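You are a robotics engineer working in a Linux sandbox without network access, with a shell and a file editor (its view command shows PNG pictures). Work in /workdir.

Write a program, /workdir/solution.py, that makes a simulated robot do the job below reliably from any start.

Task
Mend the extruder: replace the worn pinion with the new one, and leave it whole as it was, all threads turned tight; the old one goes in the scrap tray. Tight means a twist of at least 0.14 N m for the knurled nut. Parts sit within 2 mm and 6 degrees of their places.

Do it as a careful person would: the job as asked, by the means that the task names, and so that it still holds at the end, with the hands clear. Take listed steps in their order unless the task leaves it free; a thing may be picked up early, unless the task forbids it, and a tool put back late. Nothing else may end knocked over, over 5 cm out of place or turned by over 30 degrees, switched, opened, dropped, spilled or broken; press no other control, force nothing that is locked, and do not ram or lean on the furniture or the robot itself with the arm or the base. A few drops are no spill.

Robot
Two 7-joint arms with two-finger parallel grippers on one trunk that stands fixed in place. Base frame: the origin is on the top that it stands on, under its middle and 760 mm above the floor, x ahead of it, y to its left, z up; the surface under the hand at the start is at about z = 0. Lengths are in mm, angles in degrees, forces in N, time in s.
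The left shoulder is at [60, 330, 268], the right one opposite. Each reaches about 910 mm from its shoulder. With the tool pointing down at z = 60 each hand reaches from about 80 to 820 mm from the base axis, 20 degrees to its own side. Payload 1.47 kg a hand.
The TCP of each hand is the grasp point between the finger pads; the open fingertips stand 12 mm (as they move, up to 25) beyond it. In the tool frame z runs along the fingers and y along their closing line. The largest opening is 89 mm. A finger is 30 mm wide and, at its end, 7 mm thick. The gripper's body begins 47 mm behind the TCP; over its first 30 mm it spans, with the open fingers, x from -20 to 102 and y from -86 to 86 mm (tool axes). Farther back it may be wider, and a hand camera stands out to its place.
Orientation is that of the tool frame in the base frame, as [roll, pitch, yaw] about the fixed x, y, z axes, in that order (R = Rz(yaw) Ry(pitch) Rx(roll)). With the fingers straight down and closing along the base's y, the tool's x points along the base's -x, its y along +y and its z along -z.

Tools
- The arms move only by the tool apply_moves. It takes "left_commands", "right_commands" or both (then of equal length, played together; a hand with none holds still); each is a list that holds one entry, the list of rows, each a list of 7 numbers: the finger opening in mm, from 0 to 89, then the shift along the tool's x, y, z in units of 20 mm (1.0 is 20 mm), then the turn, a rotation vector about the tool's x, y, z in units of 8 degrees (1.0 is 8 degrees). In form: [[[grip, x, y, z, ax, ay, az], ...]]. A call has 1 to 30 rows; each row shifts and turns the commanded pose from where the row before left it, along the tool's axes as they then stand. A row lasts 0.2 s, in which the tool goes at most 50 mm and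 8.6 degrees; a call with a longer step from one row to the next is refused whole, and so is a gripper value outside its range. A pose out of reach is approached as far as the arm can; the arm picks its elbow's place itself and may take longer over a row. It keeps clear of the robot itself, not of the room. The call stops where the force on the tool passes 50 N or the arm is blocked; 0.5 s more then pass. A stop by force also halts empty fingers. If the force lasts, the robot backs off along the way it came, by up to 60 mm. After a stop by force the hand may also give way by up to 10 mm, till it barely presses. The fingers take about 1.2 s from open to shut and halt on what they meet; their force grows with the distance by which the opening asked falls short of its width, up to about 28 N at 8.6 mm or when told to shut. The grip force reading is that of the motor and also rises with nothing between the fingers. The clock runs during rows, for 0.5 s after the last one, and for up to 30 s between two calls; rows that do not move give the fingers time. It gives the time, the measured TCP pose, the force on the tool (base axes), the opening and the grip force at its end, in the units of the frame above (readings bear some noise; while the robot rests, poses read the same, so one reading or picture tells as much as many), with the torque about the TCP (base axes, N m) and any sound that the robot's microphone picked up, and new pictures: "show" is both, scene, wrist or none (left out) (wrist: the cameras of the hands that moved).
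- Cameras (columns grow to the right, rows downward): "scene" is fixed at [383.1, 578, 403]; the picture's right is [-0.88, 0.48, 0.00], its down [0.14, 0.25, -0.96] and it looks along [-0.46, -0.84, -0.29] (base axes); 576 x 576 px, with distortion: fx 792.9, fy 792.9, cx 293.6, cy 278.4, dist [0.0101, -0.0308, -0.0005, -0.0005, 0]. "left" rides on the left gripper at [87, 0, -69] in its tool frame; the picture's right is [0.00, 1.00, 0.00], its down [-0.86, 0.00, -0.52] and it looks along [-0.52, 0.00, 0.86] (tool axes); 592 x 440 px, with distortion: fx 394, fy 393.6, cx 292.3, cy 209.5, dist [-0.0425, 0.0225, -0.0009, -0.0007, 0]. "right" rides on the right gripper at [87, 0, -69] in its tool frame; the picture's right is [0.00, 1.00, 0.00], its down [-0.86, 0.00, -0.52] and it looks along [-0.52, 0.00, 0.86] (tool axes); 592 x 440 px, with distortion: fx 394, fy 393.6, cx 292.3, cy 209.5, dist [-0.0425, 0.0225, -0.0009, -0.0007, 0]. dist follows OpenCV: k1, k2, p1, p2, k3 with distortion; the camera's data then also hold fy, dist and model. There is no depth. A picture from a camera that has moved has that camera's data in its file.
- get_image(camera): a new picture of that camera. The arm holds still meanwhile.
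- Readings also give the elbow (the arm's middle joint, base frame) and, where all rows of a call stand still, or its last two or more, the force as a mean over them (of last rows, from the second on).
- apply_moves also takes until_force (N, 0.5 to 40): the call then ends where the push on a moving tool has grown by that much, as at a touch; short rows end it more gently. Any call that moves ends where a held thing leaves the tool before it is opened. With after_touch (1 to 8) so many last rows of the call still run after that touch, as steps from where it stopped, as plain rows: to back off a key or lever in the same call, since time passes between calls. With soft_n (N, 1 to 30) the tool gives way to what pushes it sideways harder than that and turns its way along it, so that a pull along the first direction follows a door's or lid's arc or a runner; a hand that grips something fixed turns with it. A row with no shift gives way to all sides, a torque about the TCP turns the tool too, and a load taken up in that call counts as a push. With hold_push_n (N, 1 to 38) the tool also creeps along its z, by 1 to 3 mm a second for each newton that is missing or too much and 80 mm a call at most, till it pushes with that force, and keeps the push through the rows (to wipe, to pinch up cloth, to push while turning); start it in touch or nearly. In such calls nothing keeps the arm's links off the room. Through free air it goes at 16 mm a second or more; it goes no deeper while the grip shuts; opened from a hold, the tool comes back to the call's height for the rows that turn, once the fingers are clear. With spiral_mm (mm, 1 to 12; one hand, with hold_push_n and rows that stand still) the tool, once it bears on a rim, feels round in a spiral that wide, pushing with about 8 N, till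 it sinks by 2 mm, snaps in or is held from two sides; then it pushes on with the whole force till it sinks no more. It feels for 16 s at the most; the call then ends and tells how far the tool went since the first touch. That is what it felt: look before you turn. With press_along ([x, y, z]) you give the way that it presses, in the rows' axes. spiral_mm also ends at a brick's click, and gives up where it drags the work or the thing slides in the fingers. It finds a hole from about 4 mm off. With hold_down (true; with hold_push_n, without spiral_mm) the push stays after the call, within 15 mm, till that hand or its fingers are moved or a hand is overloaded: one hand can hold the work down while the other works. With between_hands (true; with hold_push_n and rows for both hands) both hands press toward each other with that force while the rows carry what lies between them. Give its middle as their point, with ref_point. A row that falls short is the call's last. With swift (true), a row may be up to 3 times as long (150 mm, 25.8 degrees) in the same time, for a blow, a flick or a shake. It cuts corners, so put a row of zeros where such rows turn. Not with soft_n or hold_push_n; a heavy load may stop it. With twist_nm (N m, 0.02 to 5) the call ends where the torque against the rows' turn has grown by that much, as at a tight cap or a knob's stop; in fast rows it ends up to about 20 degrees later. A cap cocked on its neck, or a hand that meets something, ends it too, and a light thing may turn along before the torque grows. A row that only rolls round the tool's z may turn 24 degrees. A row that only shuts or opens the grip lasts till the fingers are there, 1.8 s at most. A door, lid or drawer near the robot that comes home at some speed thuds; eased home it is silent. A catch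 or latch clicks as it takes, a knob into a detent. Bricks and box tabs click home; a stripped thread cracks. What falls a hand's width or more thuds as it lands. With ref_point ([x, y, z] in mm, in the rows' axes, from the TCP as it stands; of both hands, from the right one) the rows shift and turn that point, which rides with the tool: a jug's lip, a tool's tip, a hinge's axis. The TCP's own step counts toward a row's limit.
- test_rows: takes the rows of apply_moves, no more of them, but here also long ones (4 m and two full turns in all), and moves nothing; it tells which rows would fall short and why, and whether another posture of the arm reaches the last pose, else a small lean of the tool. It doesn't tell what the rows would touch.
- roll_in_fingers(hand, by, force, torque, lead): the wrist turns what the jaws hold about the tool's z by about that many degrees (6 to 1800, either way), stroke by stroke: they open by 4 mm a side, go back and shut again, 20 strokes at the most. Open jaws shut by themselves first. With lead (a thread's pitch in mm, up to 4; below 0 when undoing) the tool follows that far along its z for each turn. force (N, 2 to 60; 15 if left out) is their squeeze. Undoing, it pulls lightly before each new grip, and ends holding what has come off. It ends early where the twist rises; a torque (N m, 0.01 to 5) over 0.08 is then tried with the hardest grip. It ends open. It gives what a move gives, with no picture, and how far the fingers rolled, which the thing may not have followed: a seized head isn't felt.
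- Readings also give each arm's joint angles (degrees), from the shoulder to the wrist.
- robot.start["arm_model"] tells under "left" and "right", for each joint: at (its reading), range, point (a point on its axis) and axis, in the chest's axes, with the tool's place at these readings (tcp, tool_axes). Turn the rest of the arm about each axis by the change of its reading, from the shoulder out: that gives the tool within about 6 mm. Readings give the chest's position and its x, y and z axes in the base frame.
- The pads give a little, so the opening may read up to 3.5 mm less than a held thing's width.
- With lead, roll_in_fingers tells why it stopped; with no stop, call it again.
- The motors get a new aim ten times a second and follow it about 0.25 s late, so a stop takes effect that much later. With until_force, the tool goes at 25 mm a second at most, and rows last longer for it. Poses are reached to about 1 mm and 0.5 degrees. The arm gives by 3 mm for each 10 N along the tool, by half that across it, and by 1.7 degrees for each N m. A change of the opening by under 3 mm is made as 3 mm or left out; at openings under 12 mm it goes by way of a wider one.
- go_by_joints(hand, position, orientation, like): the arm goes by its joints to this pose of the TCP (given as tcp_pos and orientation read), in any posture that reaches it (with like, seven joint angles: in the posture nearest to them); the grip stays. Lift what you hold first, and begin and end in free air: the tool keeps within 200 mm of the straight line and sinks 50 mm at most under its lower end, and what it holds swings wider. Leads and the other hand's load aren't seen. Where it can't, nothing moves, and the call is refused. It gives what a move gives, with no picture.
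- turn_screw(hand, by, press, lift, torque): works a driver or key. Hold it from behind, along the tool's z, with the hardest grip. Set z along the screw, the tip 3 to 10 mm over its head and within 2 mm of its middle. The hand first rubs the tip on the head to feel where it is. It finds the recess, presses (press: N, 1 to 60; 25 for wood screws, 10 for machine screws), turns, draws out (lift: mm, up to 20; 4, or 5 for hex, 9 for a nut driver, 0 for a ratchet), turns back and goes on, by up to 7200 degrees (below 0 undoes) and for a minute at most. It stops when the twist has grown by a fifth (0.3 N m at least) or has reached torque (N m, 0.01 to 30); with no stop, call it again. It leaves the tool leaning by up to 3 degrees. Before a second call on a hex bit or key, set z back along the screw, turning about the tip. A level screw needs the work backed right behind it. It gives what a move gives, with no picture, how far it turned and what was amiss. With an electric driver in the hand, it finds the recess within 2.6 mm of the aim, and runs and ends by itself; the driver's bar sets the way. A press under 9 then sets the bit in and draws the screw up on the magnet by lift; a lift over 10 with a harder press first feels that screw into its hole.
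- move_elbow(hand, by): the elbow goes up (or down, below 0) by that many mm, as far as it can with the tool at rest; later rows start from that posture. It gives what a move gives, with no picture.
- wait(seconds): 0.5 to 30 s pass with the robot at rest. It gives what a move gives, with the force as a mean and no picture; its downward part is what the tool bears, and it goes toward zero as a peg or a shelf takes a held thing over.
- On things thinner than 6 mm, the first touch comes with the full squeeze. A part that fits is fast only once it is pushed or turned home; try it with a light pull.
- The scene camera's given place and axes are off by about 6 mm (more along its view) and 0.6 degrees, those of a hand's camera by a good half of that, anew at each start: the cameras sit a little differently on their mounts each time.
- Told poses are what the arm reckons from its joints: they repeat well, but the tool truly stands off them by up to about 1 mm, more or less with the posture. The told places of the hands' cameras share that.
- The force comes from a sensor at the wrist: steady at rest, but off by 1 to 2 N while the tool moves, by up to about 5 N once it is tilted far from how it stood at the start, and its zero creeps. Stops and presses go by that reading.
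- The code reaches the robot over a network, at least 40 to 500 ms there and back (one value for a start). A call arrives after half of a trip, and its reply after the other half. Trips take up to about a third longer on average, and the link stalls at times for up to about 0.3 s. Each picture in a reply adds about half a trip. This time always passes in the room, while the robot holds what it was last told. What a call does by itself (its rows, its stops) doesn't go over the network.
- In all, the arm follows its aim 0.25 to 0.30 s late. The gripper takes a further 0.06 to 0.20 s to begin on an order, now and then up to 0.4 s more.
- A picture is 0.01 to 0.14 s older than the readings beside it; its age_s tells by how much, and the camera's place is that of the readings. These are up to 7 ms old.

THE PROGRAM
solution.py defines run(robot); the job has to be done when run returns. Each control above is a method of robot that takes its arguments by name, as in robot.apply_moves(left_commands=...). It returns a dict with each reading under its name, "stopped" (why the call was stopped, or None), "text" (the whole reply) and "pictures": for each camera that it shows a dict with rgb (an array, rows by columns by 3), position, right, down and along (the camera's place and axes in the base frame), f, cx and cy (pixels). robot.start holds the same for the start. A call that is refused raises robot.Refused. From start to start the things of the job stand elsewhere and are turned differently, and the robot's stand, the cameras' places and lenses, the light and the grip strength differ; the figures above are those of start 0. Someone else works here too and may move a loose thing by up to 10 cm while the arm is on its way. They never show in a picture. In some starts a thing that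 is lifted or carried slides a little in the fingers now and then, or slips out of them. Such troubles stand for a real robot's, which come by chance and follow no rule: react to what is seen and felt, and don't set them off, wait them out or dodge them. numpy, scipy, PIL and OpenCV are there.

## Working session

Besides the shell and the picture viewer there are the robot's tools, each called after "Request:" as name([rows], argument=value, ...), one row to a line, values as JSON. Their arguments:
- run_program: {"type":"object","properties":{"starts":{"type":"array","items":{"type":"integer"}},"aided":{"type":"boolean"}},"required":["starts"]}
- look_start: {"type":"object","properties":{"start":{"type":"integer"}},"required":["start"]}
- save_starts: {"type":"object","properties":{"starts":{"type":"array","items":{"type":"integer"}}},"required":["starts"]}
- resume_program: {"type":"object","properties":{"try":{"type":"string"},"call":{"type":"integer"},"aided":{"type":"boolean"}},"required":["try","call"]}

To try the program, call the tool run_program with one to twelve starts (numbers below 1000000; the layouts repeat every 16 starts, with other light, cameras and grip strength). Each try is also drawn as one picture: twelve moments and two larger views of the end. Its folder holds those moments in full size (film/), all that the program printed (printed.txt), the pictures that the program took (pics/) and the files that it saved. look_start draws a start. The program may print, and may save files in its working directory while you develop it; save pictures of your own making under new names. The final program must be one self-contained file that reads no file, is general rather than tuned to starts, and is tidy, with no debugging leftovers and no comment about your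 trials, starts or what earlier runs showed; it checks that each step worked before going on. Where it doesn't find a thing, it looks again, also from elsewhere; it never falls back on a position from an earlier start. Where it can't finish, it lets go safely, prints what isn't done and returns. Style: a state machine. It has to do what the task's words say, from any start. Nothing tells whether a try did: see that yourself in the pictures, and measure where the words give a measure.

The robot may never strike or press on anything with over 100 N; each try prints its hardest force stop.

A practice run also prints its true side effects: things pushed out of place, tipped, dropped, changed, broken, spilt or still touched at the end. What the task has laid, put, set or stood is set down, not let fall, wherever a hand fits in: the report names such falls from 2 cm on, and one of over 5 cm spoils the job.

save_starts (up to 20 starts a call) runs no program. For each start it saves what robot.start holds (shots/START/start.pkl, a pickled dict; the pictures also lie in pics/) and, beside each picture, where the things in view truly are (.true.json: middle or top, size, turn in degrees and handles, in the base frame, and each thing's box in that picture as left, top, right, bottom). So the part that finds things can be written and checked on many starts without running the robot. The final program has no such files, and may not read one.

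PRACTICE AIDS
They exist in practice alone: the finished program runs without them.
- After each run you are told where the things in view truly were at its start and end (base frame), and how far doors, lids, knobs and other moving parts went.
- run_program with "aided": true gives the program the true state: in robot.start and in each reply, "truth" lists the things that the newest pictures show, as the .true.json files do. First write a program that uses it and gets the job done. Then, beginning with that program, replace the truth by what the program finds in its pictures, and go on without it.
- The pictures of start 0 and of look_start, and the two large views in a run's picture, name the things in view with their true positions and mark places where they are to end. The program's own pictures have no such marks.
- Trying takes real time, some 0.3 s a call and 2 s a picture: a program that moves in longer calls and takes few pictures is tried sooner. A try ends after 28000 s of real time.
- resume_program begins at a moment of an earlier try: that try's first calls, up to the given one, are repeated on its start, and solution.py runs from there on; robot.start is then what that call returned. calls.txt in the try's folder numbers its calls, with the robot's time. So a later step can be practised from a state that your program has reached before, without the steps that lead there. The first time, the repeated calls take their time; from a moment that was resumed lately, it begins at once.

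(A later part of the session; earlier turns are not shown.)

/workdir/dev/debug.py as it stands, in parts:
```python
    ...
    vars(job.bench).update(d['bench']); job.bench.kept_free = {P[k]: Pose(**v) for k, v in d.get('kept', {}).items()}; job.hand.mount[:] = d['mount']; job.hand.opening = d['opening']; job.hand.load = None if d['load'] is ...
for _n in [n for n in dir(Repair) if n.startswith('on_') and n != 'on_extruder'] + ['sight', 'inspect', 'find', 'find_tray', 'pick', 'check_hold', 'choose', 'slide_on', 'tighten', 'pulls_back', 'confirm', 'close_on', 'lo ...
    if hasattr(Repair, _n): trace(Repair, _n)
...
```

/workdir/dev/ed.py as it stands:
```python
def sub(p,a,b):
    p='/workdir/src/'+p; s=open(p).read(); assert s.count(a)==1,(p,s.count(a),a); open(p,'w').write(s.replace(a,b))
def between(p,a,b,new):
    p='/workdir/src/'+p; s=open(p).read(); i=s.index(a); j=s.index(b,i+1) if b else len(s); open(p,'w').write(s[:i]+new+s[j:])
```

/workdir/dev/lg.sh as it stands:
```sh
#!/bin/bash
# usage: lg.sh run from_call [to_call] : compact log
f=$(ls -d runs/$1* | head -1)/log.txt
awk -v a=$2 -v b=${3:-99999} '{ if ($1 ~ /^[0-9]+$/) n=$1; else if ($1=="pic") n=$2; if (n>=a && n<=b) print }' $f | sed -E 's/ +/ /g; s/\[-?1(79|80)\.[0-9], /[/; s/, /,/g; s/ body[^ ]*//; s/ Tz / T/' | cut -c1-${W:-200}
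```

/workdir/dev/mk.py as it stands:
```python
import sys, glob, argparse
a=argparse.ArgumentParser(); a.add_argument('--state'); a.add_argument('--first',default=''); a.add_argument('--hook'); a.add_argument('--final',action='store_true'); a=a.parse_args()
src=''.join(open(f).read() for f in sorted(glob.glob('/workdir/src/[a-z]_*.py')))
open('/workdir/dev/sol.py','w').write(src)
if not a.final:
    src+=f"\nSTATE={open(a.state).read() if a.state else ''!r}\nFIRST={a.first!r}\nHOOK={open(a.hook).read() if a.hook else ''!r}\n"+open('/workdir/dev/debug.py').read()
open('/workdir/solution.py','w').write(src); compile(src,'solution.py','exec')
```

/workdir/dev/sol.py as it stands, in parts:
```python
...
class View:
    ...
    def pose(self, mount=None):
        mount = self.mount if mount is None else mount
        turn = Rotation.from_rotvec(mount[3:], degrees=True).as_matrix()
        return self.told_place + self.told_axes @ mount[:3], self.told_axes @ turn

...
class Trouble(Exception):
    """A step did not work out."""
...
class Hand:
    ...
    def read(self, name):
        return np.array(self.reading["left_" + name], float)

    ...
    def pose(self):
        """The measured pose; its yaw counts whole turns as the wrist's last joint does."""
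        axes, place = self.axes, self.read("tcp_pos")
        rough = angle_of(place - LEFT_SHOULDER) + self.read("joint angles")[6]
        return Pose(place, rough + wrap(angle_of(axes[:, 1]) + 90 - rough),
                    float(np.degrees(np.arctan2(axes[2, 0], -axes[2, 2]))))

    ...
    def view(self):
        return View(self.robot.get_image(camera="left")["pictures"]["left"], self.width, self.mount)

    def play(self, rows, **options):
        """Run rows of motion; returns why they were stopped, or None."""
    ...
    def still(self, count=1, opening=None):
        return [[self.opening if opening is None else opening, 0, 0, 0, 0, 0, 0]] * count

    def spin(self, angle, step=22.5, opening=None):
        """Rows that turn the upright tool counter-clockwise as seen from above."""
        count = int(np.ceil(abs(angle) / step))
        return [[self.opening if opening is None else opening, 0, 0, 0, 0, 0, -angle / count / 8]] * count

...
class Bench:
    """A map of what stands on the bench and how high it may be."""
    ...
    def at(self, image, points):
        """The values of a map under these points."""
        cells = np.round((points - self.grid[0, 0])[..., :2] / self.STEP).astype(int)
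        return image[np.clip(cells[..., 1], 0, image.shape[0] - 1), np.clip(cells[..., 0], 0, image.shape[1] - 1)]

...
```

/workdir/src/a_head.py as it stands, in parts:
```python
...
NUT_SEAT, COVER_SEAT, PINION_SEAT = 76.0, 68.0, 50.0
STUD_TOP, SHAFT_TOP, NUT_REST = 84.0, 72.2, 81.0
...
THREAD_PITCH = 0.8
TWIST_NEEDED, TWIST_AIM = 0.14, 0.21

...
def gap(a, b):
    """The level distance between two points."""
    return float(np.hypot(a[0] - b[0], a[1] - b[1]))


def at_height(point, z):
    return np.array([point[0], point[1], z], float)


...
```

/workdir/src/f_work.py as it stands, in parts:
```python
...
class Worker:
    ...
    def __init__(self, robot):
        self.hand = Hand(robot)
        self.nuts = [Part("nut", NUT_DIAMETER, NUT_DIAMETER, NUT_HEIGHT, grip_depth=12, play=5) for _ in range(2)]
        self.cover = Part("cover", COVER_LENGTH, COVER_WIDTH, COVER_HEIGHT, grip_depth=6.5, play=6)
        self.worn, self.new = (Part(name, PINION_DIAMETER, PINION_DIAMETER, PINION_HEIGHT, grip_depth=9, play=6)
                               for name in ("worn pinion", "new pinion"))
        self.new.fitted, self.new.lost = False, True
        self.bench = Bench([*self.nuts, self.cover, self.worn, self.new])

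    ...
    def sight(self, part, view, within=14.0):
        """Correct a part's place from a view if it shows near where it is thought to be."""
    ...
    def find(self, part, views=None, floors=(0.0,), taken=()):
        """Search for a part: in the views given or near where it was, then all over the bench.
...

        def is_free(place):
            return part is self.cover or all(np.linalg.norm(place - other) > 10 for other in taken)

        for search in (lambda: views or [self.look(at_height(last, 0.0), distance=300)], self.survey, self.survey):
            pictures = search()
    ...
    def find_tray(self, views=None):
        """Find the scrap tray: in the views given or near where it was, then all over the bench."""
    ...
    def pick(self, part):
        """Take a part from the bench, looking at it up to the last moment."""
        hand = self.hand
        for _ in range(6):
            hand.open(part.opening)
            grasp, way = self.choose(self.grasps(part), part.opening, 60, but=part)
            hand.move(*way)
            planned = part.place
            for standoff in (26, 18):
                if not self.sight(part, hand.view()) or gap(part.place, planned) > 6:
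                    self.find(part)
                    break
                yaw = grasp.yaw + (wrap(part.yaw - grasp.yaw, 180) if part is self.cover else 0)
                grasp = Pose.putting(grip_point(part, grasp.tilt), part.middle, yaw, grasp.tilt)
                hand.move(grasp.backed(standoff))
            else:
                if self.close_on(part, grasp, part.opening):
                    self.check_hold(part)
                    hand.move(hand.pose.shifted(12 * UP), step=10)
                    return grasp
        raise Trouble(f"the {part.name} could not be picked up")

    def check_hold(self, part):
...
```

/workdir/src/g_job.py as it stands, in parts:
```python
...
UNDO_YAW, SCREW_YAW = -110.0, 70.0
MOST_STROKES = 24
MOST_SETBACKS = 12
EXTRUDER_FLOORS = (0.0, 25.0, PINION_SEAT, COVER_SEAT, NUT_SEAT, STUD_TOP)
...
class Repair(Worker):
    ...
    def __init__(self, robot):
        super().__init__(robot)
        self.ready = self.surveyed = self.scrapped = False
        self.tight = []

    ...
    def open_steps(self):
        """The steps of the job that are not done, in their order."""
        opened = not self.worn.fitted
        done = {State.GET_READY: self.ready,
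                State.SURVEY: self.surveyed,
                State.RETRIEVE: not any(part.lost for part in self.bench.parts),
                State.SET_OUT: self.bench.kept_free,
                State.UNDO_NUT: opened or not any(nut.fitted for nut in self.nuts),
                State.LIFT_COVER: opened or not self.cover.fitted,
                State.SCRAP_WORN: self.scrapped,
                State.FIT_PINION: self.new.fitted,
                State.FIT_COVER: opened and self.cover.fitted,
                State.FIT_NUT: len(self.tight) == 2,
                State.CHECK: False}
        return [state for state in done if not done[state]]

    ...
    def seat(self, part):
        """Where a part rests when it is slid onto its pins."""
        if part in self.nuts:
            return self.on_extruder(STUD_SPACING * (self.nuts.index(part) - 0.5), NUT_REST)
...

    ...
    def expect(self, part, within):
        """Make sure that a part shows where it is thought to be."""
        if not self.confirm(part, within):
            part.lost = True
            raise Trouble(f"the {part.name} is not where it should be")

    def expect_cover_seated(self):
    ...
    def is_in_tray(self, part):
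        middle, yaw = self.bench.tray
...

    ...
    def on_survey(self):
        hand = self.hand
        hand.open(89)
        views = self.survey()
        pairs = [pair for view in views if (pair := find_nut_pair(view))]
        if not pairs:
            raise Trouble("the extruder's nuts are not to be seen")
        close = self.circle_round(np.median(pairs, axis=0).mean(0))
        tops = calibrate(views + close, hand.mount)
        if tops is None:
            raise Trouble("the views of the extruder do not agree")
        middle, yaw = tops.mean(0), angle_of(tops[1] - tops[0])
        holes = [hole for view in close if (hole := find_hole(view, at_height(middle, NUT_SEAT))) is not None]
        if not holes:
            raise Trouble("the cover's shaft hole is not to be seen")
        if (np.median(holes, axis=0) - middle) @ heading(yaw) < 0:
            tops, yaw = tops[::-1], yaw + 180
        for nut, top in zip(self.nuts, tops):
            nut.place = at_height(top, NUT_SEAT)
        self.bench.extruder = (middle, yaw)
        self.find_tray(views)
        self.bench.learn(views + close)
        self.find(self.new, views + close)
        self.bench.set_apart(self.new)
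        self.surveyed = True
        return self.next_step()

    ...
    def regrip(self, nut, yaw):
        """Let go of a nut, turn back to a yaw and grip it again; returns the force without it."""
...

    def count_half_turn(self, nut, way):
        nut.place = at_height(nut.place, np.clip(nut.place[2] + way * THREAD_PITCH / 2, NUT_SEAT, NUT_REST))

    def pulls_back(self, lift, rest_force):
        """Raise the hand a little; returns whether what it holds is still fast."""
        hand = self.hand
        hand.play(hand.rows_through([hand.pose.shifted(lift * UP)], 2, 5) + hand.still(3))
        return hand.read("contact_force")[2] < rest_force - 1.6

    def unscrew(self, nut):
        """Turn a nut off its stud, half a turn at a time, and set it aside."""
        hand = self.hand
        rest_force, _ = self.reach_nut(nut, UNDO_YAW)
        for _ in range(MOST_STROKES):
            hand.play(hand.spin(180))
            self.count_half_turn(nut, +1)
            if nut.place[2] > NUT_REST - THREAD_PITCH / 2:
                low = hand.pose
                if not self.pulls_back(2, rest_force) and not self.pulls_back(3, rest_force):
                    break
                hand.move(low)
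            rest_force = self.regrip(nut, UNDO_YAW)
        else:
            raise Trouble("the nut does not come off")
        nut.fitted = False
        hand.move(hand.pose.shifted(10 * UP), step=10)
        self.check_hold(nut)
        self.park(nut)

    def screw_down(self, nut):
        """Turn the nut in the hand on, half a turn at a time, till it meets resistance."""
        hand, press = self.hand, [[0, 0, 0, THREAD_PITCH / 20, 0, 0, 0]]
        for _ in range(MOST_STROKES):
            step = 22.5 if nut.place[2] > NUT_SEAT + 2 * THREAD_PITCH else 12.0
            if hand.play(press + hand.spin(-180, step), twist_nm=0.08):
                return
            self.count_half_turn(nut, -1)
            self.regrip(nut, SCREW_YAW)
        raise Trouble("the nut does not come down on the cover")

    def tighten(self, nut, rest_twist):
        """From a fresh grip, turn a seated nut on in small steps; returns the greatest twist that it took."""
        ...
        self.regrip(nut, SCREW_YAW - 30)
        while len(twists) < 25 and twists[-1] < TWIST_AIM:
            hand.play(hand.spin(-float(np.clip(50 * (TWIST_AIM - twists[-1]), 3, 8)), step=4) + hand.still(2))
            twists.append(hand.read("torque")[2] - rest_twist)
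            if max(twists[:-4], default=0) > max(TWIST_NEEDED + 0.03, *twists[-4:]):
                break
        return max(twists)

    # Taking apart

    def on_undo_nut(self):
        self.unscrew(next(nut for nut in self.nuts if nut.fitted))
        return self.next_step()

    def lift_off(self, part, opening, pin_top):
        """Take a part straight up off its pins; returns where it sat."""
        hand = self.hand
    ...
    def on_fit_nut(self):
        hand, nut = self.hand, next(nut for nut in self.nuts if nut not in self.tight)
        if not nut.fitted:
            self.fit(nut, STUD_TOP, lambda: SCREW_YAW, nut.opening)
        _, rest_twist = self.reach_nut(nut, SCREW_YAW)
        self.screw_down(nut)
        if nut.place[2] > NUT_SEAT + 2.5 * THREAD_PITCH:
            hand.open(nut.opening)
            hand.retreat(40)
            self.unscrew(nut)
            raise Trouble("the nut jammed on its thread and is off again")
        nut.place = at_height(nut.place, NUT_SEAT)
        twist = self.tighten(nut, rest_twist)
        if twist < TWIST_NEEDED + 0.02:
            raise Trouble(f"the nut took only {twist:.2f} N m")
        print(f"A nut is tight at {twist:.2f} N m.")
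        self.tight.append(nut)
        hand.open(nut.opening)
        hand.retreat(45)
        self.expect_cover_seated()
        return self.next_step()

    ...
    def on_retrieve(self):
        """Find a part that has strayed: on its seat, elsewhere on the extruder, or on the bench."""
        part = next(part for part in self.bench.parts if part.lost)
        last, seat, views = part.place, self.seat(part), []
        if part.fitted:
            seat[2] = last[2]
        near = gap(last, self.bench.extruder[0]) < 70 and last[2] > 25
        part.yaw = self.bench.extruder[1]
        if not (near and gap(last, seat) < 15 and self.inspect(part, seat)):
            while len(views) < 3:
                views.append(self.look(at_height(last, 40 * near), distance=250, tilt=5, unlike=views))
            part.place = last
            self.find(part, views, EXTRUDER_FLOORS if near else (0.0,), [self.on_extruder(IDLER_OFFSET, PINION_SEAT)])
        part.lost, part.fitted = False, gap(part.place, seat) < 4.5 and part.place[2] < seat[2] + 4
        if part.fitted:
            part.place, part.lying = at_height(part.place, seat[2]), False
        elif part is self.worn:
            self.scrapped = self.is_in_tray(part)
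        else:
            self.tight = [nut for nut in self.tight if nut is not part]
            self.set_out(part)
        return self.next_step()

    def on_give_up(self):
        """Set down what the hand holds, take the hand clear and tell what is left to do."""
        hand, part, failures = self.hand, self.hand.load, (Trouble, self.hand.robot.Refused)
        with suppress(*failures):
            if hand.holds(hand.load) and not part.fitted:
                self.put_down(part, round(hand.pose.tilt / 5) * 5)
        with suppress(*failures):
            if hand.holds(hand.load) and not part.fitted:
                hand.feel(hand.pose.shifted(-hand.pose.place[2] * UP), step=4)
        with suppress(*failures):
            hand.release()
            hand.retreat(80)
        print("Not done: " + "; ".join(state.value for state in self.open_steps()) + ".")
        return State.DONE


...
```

```bash
cd /workdir; W=200 dev/lg.sh 024_start135 392 450 | grep -v '^ choose' | sed -E 's/ wornp.*//; s/stopped in row ([0-9]+) .left hand.:/STOP\1/' | cut -c1-175; grep -m3 'pic' runs/024_start135/log.txt; tail -1 runs/024_start135/log.txt; sed -n 5,42p runs/024_start135/log.txt | grep -v pic | cut -c1-150
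```

```text
 392 422.4 23 [133.8,-20.0,105.5] [-0.1,-89.8] F [0.5,-0.4,-0.7] T0.0 w 15.6 J7 8.6 {'until_force': 3.0} STOP5 the force on the tool changed by as much as was asked; the comma
 393 426.6 3 [132.7,-19.8,83.4] [0.0,-89.8] F [0.5,-0.2,0.1] T0.0 w 15.6 J7 6.3 {'hold_push_n': 6,'spiral_mm': 4} {'the left tool went since the first touch': [-1.0,0.6,-21.8]
 slide_on <new pinion [133.2 -18.6 50. ] -89.9 hold [-1.2 -0.5 24.8]> [134.6 -18.4 50. ] 72.20 -89.73 -> True
 394 427.6 1 [132.7,-19.8,83.3] [0.0,-89.8] F [0.8,-0.3,-0.7] T0.0 w 21.6 J7 6.3 
 395 429.2 5 [133.4,-19.9,134.1] [-0.1,-89.7] F [0.8,-0.2,-0.9] T0.0 w 21.6 J7 9.7 
 pic 396 pinion[132,-19,59]42/0 cover[178,96,4]-165/0 knurle[279,-30,7]-102/0 knurle[199,31,7]32/0
 sight <new pinion [133. -15. 50.] -89.9 hold [-1.2 -0.5 24.8]> 6 -> True
 confirm <new pinion [133. -15. 50.] -89.9 hold [-1.2 -0.5 24.8]> 6 -> True
 on_fit_pinion -> State.FIT_COVER
== on_fit_cover call 396 t 429.2
 397 430.6 1 [133.4,-19.7,133.9] [0.0,-89.7] F [0.5,-0.2,-0.6] T0.0 w 41.6 J7 9.7 
 399 431.7 T1 2 [133.4,-19.7,133.9] [0.0,-89.7] F [0.2,-0.4,-0.7] T0.0 w 41.6 J7 9.7 
 400 438.3 30 [178.5,96.8,90.8] [-0.2,-164.3] F [0.4,-0.3,-0.7] T0.0 w 41.6 J7 -59.4 {'until_force': 7} 
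 401 439.1 1 [178.6,96.7,86.1] [-0.2,-164.3] F [0.5,-0.4,-0.5] T0.0 w 41.6 J7 -59.2 {'until_force': 7} 
 pic 402 pinion[132,-19,59]42/0 cover[178,96,4]-165/0 knurle[279,-30,7]-102/0 knurle[199,31,7]32/0
 sight <cover [179.7 97.1 0. ] 15.3 hold [-0.8 -0.4 22.4]> -> True
 403 441.2 7 [97.3,52.6] [-179.9,-0.2,-164.8] F [0.4,-0.5,-1.0] T0.0 w 41.6 J7 -57.4 {'until_force': 7} 
 pic 404 pinion[132,-19,59]42/0 cover[178,96,4]-165/0 knurle[279,-30,7]-102/0 knurle[199,31,7]32/0
 sight <cover [179. 96.4 0. ] 15.3 hold [-0.8 -0.4 22.4]> -> True
 405 442.4 2 [96.2,44.6] [179.8,0.3,-164.9] F [0.5,-0.4,-0.4] T0.0 w 41.6 J7 -56.2 {'until_force': 7} 
 406 444.6 8 [178.9,96.0,26.3] [-0.1,-164.9] F [0.2,-0.4,-0.7] T0.0 w 41.6 J7 -54.5 {'until_force': 4.0} 
 407 446.0 1 [95.9,26.3] [-180.0,-0.1,-164.9] F [0.5,-0.4,-0.6] T0.0 w 29.9 J7 -54.5 
 close_on <cover [179. 96.4 0. ] 15.3 hold [-0.2 0. 22.3]> P([179. 96.4 26.5] -165 0) 42.00 -> True
 pic 408 pinion[132,-19,59]42/0 cover[178,96,4]-165/0 knurle[279,-30,7]-102/0 knurle[199,31,7]32/0
 sight <cover [178.8 96.6 0. ] 15.4 hold [-0.2 0. 22.3]> -> True
 check_hold <cover [178.8 96.6 0. ] 15.4 hold [ 0. 0.7 22.3]> -> 0.71
 409 447.3 3 [178.7,96.0,38.0] [-0.1,-164.9] F [0.5,-0.3,-0.9] T0.0 w 29.9 J7 -55.9 
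 pick <cover [178.8 96.6 0. ] 15.4 hold [ 0. 0.7 22.3]> -> P([179. 96.4 26.5] -165 0)
 411 451.2 T1 16 [134.0,-21.5,130.3] [0.2,-89.7] F [0.6,-0.3,-1.0] T0.0 w 29.9 J7 8.2 
 412 452.2 2 [134.0,-21.4,124.6] [-0.3,-89.7] F [0.6,-0.4,-0.6] T0.0 w 29.9 J7 7.8 {'until_force': 7} 
 pic 413 pinion[132,-19,59]42/0 cover[133,-21,102]-90/1 knurle[279,-30,7]-102/0 knurle[199,31,7]32/0
 sight <cover [134.8 -20.2 98.3] 90.4 hold [ 0. 0.7 22.3]> -> True
 check_hold <cover [134.8 -20.2 98.3] 90.4 hold [-1.3 -0.9 22.3]> -> 2.03
 slide_on <cover [134.8 -20.2 98.3] 90.4 hold [-1.3 -0.9 22.3]> [133.2 -21.6 68. ] 84.00 -89.73 -> False
 415 455.7 T1 13 [96.1,129.8] [179.9,0.2,-165.2] F [0.6,-0.3,-0.9] T0.0 w 29.9 J7 -61.6 
 416 460.3 20 [96.1,35.2] [179.9,0.2,-165.2] F [0.4,-0.6,-1.0] T0.0 w 29.9 J7 -55.8 {'until_force': 7} 
 417 462.6 12 [96.1,26.4] [-179.8,-0.2,-164.7] F [0.9,-0.1,-0.3] T0.0 w 29.9 J7 -54.7 {'until_force': 3.0} STOP9 the force on the tool changed by as much as was asked; the com
 418 463.8 1 [96.1,26.4] [-179.8,-0.2,-164.7] F [1.0,0.1,-0.8] T0.0 w 41.6 J7 -54.7 
 419 465.4 5 [96.5,86.6] [-179.8,-0.2,-164.6] F [0.6,-0.2,-0.5] T0.0 w 41.6 J7 -60.4 
 lower <cover [181.7 95.5 0. ] 15.5 hold [-1.3 -0.9 22.3]> P([179.5 96.5 26.3] -165 0) [P([134. -21.4 130. ] -90 0) P([179.5 96.5 130. ] -165 0) P([179.5 96.5 61.3] -165 0)] 4
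 pic 420 pinion[132,-19,59]42/0 cover[179,96,4]-165/0 knurle[279,-30,7]-102/0 knurle[199,31,7]32/0
 sight <cover [180.7 97. 0. ] 15.4 hold [-1.3 -0.9 22.3]> -> True
 422 467.0 T1 4 [96.8,86.1] [179.9,0.2,-164.7] F [0.8,-0.2,-0.6] T0.0 w 41.6 J7 -60.3 
 pic 423 pinion[132,-19,59]42/0 cover[179,96,4]-165/0 knurle[279,-30,7]-102/0 knurle[199,31,7]32/0
 sight <cover [180.7 96.7 0. ] 15.4 hold [-1.3 -0.9 22.3]> -> True
 424 469.1 7 [181.0,96.7,52.6] [0.2,-164.7] F [0.7,-0.1,-0.6] T0.0 w 41.6 J7 -57.9 {'until_force': 7} 
 pic 425 pinion[132,-19,59]42/0 cover[179,96,4]-165/0 knurle[279,-30,7]-102/0 knurle[199,31,7]32/0
 sight <cover [180.5 96.2 0. ] 15.5 hold [-1.3 -0.9 22.3]> -> True
 426 470.2 2 [95.9,44.3] [-179.8,-0.3,-164.7] F [0.6,-0.2,-0.6] T0.0 w 41.6 J7 -57.0 {'until_force': 7} 
 427 472.4 8 [181.1,96.1,26.7] [0.2,-164.2] F [0.8,-0.1,-0.6] T0.0 w 41.6 J7 -54.5 {'until_force': 4.0} 
 428 473.9 1 [181.0,96.1,26.8] [0.2,-164.2] F [0.4,-0.4,-0.7] T0.01 w 29.9 J7 -54.5 
 close_on <cover [180.5 96.2 0. ] 15.5 hold [ 0.5 0. 22.8]> P([180.5 96.2 26.5] -165 0) 42.00 -> True
 pic 429 pinion[132,-19,59]42/0 cover[179,95,4]-164/0 knurle[279,-30,7]-102/0 knurle[199,31,7]32/0
 sight <cover [180.6 95.8 -0. ] 16.5 hold [ 0.5 0. 22.8]> -> True
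 check_hold <cover [180.6 95.8 -0. ] 16.5 hold [ 0.6 -0.2 22.8]> -> 0.23
 430 475.2 3 [96.2,39.1] [179.9,0.2,-164.2] F [0.4,-0.3,-0.8] T0.0 w 29.9 J7 -56.0 
 pick <cover [180.6 95.8 -0. ] 16.5 hold [ 0.6 -0.2 22.8]> -> P([180.5 96.2 26.5] -165 0)
 432 478.8 T1 15 [132.9,-20.9,130.0] [0.1,-89.8] F [0.8,0.0,-0.6] T0.0 w 29.9 J7 7.8 
 433 479.8 2 [132.7,-20.7,124.3] [0.2,-89.9] F [0.7,-0.3,-0.8] T0.0 w 29.9 J7 7.3 {'until_force': 7} 
 pic 434 pinion[132,-19,59]42/0 cover[132,-22,101]-90/0 knurle[279,-30,7]-102/0 knurle[199,31,7]32/0
 sight <cover [133.2 -20.9 97.5] 90.5 hold [ 0.6 -0.2 22.8]> -> True
 check_hold <cover [133.2 -20.9 97.5] 90.5 hold [ 0.3 -0.6 22.8]> -> 0.43
 435 481.2 3 [133.2,-21.8,113.6] [-0.5,-89.4] F [0.6,-0.3,-0.8] T0.0 w 29.9 J7 7.2 {'until_force': 7} 
 436 485.4 18 [133.0,-22.1,95.1] [-0.2,-89.7] F [0.2,-0.3,-0.2] T0.0 w 29.9 J7 4.8 {'until_force': 3.0} STOP18 the force on the tool changed by as much as was asked; the comma
 slide_on <cover [133.6 -22.5 68. ] 90.5 hold [ 0.3 -0.6 22.8]> [133.2 -21.6 68. ] 84.00 -89.73 -> True
 437 486.6 1 [133.0,-22.1,95.1] [-0.2,-89.7] F [0.2,-0.2,-0.4] T0.0 w 41.6 J7 4.8 
 438 488.2 5 [133.9,-21.7,145.4] [0.1,-89.7] F [0.6,0.1,-0.8] T0.0 w 41.6 J7 7.2 
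 pic 439 pinion[132,-20,59]43/0 cover[132,-23,72]-90/0 knurle[279,-30,7]-102/0 knurle[199,31,7]32/0
 sight <cover [133.2 -21.6 68. ] 90.3 hold [ 0.3 -0.6 22.8]> 3 -> False
 441 489.6 T1 2 [133.8,-21.8,145.3] [-0.1,-89.7] F [0.5,-0.1,-0.6] T0.0 w 41.6 J7 7.7 
 442 493.6 17 [82.3,-50.8,131.2] [-20.5,29.9] F [0.0,-0.6,-1.1] T0.03 w 41.6 J7 136.8 {'until_force': 7} 
 443 494.6 2 [82.7,-50.3,131.5] [-20.0,29.8] F [0.2,-0.4,-0.7] T0.03 w 41.6 J7 136.7 
 pic 444 pinion[132,-20,59]43/0 cover[132,-23,72]-90/0 knurle[279,-30,7]-102/0 knurle[199,31,7]32/0
 sight <cover [133.6 -22.4 68. ] 90.6 hold [ 0.3 -0.6 22.8]> 3 -> True
 confirm <cover [133.6 -22.4 68. ] 90.6 hold [ 0.3 -0.6 22.8]> 3 -> True
 on_fit_cover -> State.FIT_NUT
== on_fit_nut call 444 t 494.6
 445 496.1 1 [82.7,-50.4,131.4] [-20.0,29.8] F [0.1,-0.5,-0.8] T0.03 w 31.7 J7 136.7 
 447 498.2 T1 7 [200.4,32.8,129.1] [0.4,30.0] F [0.5,-0.3,-0.7] T0.0 w 31.7 J7 111.3 
 448 500.6 9 [201.3,31.4,87.1] [0.0,30.1] F [0.6,-0.2,-0.5] T0.0 w 31.7 J7 108.8 {'until_force': 7} 
 pic 449 pinion[132,-20,59]43/0 cover[132,-23,72]-90/0 knurle[279,-30,7]-102/0 knurle[199,31,7]32/0
 sight <nut [200.2 32. 0. ] 125.1 hold [ 2.1 -0.1 19.7]> -> True
 450 502.8 7 [200.2,31.7,52.8] [0.0,30.0] F [0.5,-0.4,-0.3] T0.0 w 31.7 J7 103.8 {'until_force': 7} 
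    pic 5 pinion[95,189,9]131/0 cover[132,-23,72]-90/0 knurle[132,7,83]-90/0 knurle[132,-53,83]-90/0 wornp[132,-20,59]-90/0 body[132,-23,45]-90/0
    pic 8 pinion[95,189,9]131/0 cover[132,-23,72]-90/0 knurle[132,7,83]-90/0 knurle[132,-53,83]-90/0 wornp[132,-20,59]-90/0 body[132,-23,45]-90/0
    pic 11 pinion[95,189,9]131/0 cover[132,-23,72]-90/0 knurle[132,7,83]-90/0 knurle[132,-53,83]-90/0 wornp[132,-20,59]-90/0 body[132,-23,45]-90/0 scrap[91,-128,11]-105/0
mount [-3.7  4.3 -0.5 -0.4  0.5  0.1] end 798.2
== on_survey call 2 t 8.0
    4 9.5 T1 4 [183.1, 154.5, 294.1] [179.9, -11.9, -19.7] F [0.0, 0.0, 0.0] Tz 0.0 w 88.9 J7 39.6   
    7 11.7 T1 7 [216.1, -10.5, 266.9] [-179.8, -10.2, -0.1] F [0.0, 0.3, -0.1] Tz -0.01 w 88.9 J7 67.1   
    10 13.6 T1 6 [167.7, -127.6, 281.6] [-179.8, -15.0, -19.9] F [-0.2, 0.0, -0.2] Tz 0.0 w 88.9 J7 65.4   
    13 17.0 T1 13 [120.2, -74.5, 272.9] [-179.8, -22.3, -90.2] F [0.3, 0.2, -0.1] Tz -0.02 w 88.9 J7 -16.6   
    16 19.6 T1 9 [165.0, 144.8, 230.5] [179.8, -25.1, -134.9] F [0.3, 0.0, -0.1] Tz -0.02 w 88.9 J7 -77.1   
    19 22.4 T1 7 [156.6, -7.3, 149.5] [179.9, -0.1, -135.2] F [0.1, 0.0, 0.0] Tz 0.0 w 88.9 J7 -57.9   
    22 24.8 T1 8 [139.6, -14.3, 146.1] [-179.8, -10.2, -89.8] F [0.6, 0.0, -0.1] Tz -0.02 w 88.9 J7 -14.4   
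    25 27.1 T1 8 [131.7, -18.1, 159.7] [-179.8, -15.0, -45.2] F [0.2, 0.0, -0.2] Tz -0.01 w 88.9 J7 39.2   
    28 29.5 T1 8 [113.8, -24.1, 140.0] [-179.8, -0.1, 0.1] F [0.5, 0.1, -0.2] Tz 0.0 w 88.9 J7 76.1   
    31 31.7 T1 7 [121.6, -42.2, 149.9] [179.9, 0.1, 45.0] F [-0.1, 0.2, -0.3] Tz -0.01 w 88.9 J7 119.4   
  find_tray [  ] -> None
  choose [60] 88.90 0.00 -> [P([ 78.7 167.5 103. ] 60 0) [P([121.6 -42.2 149.9] 45 -0) P([ 78.7 167.5 103. ] 60 0) P([ 78.7 167.5 103. ] 60 0)]]
    34 40.6 T1 2 [121.7, -42.1, 149.8] [-179.6, 0.2, 44.9] F [0.0, 0.0, -0.2] Tz 0.0 w 88.9 J7 119.1   
    35 47.3  30 [92.2, 100.7, 116.4] [179.8, 0.5, 54.9] F [0.2, 0.1, -0.3] Tz 0.0 w 88.9 J7 121.7 {'until_force': 7}  
    36 51.4  14 [78.6, 166.3, 101.3] [180.0, 0.3, 59.8] F [0.2, -0.2, -0.2] Tz 0.0 w 88.9 J7 175.3 {'until_force': 7}  
    37 52.4  2 [78.5, 168.2, 102.8] [179.9, 0.2, 59.8] F [-0.1, 0.3, -0.4] Tz 0.01 w 88.9 J7 175.1 {'until_force': 7}  
    38 53.4  2 [79.4, 167.7, 103.0] [179.9, -0.3, 60.3] F [0.0, 0.0, -0.3] Tz 0.01 w 88.9 J7 175.9   
  sight <new pinion [ 97.2 189.9   0. ] 0.0 hold None>  -> True
  choose [60] 88.90 0.00 -> [P([127.7 189.9 103. ] -180 0) [P([ 79.4 167.7 103. ] 60 0) P([127.7 189.9 103. ] -180 0) P([127.7 189.9 103. ] -180 0)]]
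    59 61.4 T19 30 [121.0, 187.2, 102.5] [180.0, -0.2, -150.8] F [0.0, -0.1, -0.6] Tz 0.0 w 88.9 J7 -39.4   
    60 63.2  6 [126.9, 190.2, 102.4] [-179.9, -0.2, -179.8] F [0.1, 0.0, -0.6] Tz 0.0 w 88.9 J7 -70.8   
  sight <new pinion [ 96.2 190.2   0. ] 0.0 hold None>  -> True
  inspect <new pinion [ 96.7 190.    0. ] 0.0 hold None> [ 94. 194.   0.] -> True
  find <new pinion [ 96.7 190.    0. ] 0.0 hold None> [10] -> None
  on_survey -> State.SET_OUT
```

```bash
cd /workdir; cat > /tmp/e.py <<'E'
import sys; sys.path.insert(0,'/workdir/dev')
from ed import *
sub('a_head.py','TWIST_NEEDED, TWIST_AIM = 0.14, 0.21','TWIST_FELT, TWIST_NEEDED, TWIST_AIM = 0.08, 0.14, 0.21')
between('g_job.py','    def count_half_turn(','    def pulls_back(','''    def turn_nut(self, nut, rows, **options):
        """Run rows that turn a nut, keeping track of its height; returns why they were stopped, or None."""
        before = self.hand.pose.yaw
        stopped = self.hand.play(rows, **options)
        rise = THREAD_PITCH * (self.hand.pose.yaw - before) / 360
        nut.place = at_height(nut.place, np.clip(nut.place[2] + rise, NUT_SEAT, NUT_REST))
        return stopped

''')
sub('g_job.py','''            hand.play(hand.spin(180))
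            self.count_half_turn(nut, +1)
''','''            self.turn_nut(nut, hand.spin(180))
''')
between('g_job.py','    def screw_down(','    # Taking apart','''    def screw_down(self, nut, rest_twist):
        """Turn the nut in the hand on, half a turn at a time, till it resists; returns the twist that it took.

        A nut that resists while it still stands high is not forced.
        """
        hand, press = self.hand, [[0, 0, 0, THREAD_PITCH / 20, 0, 0, 0]]
        for _ in range(MOST_STROKES):
            step = 12.0 if nut.place[2] < NUT_NEARLY_DOWN else 22.5
            if self.turn_nut(nut, press + hand.spin(-180, step), twist_nm=TWIST_FELT):
                twist = self.twist_up(nut, rest_twist, TWIST_AIM if nut.place[2] < NUT_NEARLY_DOWN else TWIST_FELT)
                if twist >= TWIST_FELT:
                    return twist
            self.regrip(nut, SCREW_YAW)
        raise Trouble("the nut does not come down on the cover")

    def twist_up(self, nut, rest_twist, aim):
        """From a fresh grip, turn a nut on in small steps up to a twist; returns the greatest twist that it took."""
        hand, twists = self.hand, [0.0]
        self.regrip(nut, SCREW_YAW - 30)
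        while len(twists) < 25 and twists[-1] < aim:
            self.turn_nut(nut, hand.spin(-float(np.clip(50 * (aim - twists[-1]), 3, 8)), step=4) + hand.still(2))
            twists.append(hand.read("torque")[2] - rest_twist)
            runs_free = len(twists) > 6 and max(twists) < TWIST_FELT
            pads_slip = max(twists[:-4], default=0) > max(TWIST_NEEDED + 0.03, *twists[-4:])
            if runs_free or pads_slip:
                break
        return max(twists)

''')
sub('g_job.py','''        self.screw_down(nut)
        if nut.place[2] > NUT_SEAT + 2.5 * THREAD_PITCH:
''','''        twist = self.screw_down(nut, rest_twist)
        if nut.place[2] > NUT_NEARLY_DOWN:
''')
sub('g_job.py','''        twist = self.tighten(nut, rest_twist)
''','')
sub('g_job.py','MOST_STROKES = 24\n','NUT_NEARLY_DOWN = NUT_SEAT + 2.2 * THREAD_PITCH\nMOST_STROKES = 24\n')
sub('g_job.py','self.ready = self.surveyed = self.scrapped = False','self.ready = self.surveyed = self.scrapped = self.worn_missed = False')
sub('g_job.py','''        """The steps of the job that are not done, in their order."""
        opened = not self.worn.fitted
''','''        """The steps still to do, in their order. A worn pinion that a search has missed waits for the others."""
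        opened = not self.worn.fitted
        put_off = [self.worn] if opened and self.worn_missed and len(self.tight) < 2 else []
''')
sub('g_job.py','not any(part.lost for part in self.bench.parts),','not any(part.lost for part in self.bench.parts if part not in put_off),')
sub('g_job.py','State.SCRAP_WORN: self.scrapped,','State.SCRAP_WORN: self.scrapped or put_off,')
sub('g_job.py','''        last, seat, views = part.place, self.seat(part), []
''','''        last, seat, views = part.place, self.seat(part), []
        self.worn_missed |= part is self.worn
''')
sub('g_job.py','''        part.lost, part.fitted = False, gap(part.place, seat) < 4.5 and part.place[2] < seat[2] + 4
''','''        part.lost, part.fitted = False, gap(part.place, seat) < 4.5 and part.place[2] < seat[2] + 4
        self.worn_missed &= self.worn.lost
''')
sub('g_job.py','''        elif part is self.worn:
            self.scrapped = self.is_in_tray(part)
''','''        elif part is self.worn:
            self.find_tray()
            self.scrapped = self.is_in_tray(part)
''')
sub('g_job.py','''        print("Not done: "''','''        self.worn_missed = False
        print("Not done: "''')
sub('g_job.py','''            part.lost = True
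            raise Trouble(f"the {part.name} is not where it should be")''','''            part.lost = True
            self.scrapped &= not self.worn.lost
            raise Trouble(f"the {part.name} is not where it should be")''')
sub('f_work.py','Bench([*self.nuts, self.cover, self.worn, self.new])','Bench([*self.nuts, self.cover, self.new, self.worn])')
sub('f_work.py','''        def is_free(place):
            return part''','''        def is_free(place):
            if part is self.worn and place[2] < 1 and self.bench.at(self.bench.clutter, place) > 0:
                return False
            return part''')
sub('f_work.py','''        hand = self.hand
        for _ in range(6):
''','''        hand, confirmed = self.hand, False
        for _ in range(6):
''')
sub('f_work.py','''                if not self.sight(part, hand.view()) or gap(part.place, planned) > 6:
                    self.find(part)
                    break
''','''                if not (self.sight(part, hand.view()) or confirmed) or gap(part.place, planned) > 6:
                    self.find(part)
                    confirmed = gap(part.place, planned) < 2
                    break
''')
sub('f_work.py','''                    return grasp
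        raise Trouble(f"the {part.name} could not be picked up")''','''                    return grasp
                confirmed = False
        raise Trouble(f"the {part.name} could not be picked up")''')
E
python3 /tmp/e.py; sed -i "s/'tighten'/'twist_up'/" dev/debug.py; python3 dev/mk.py
```

```text
(no output)
```

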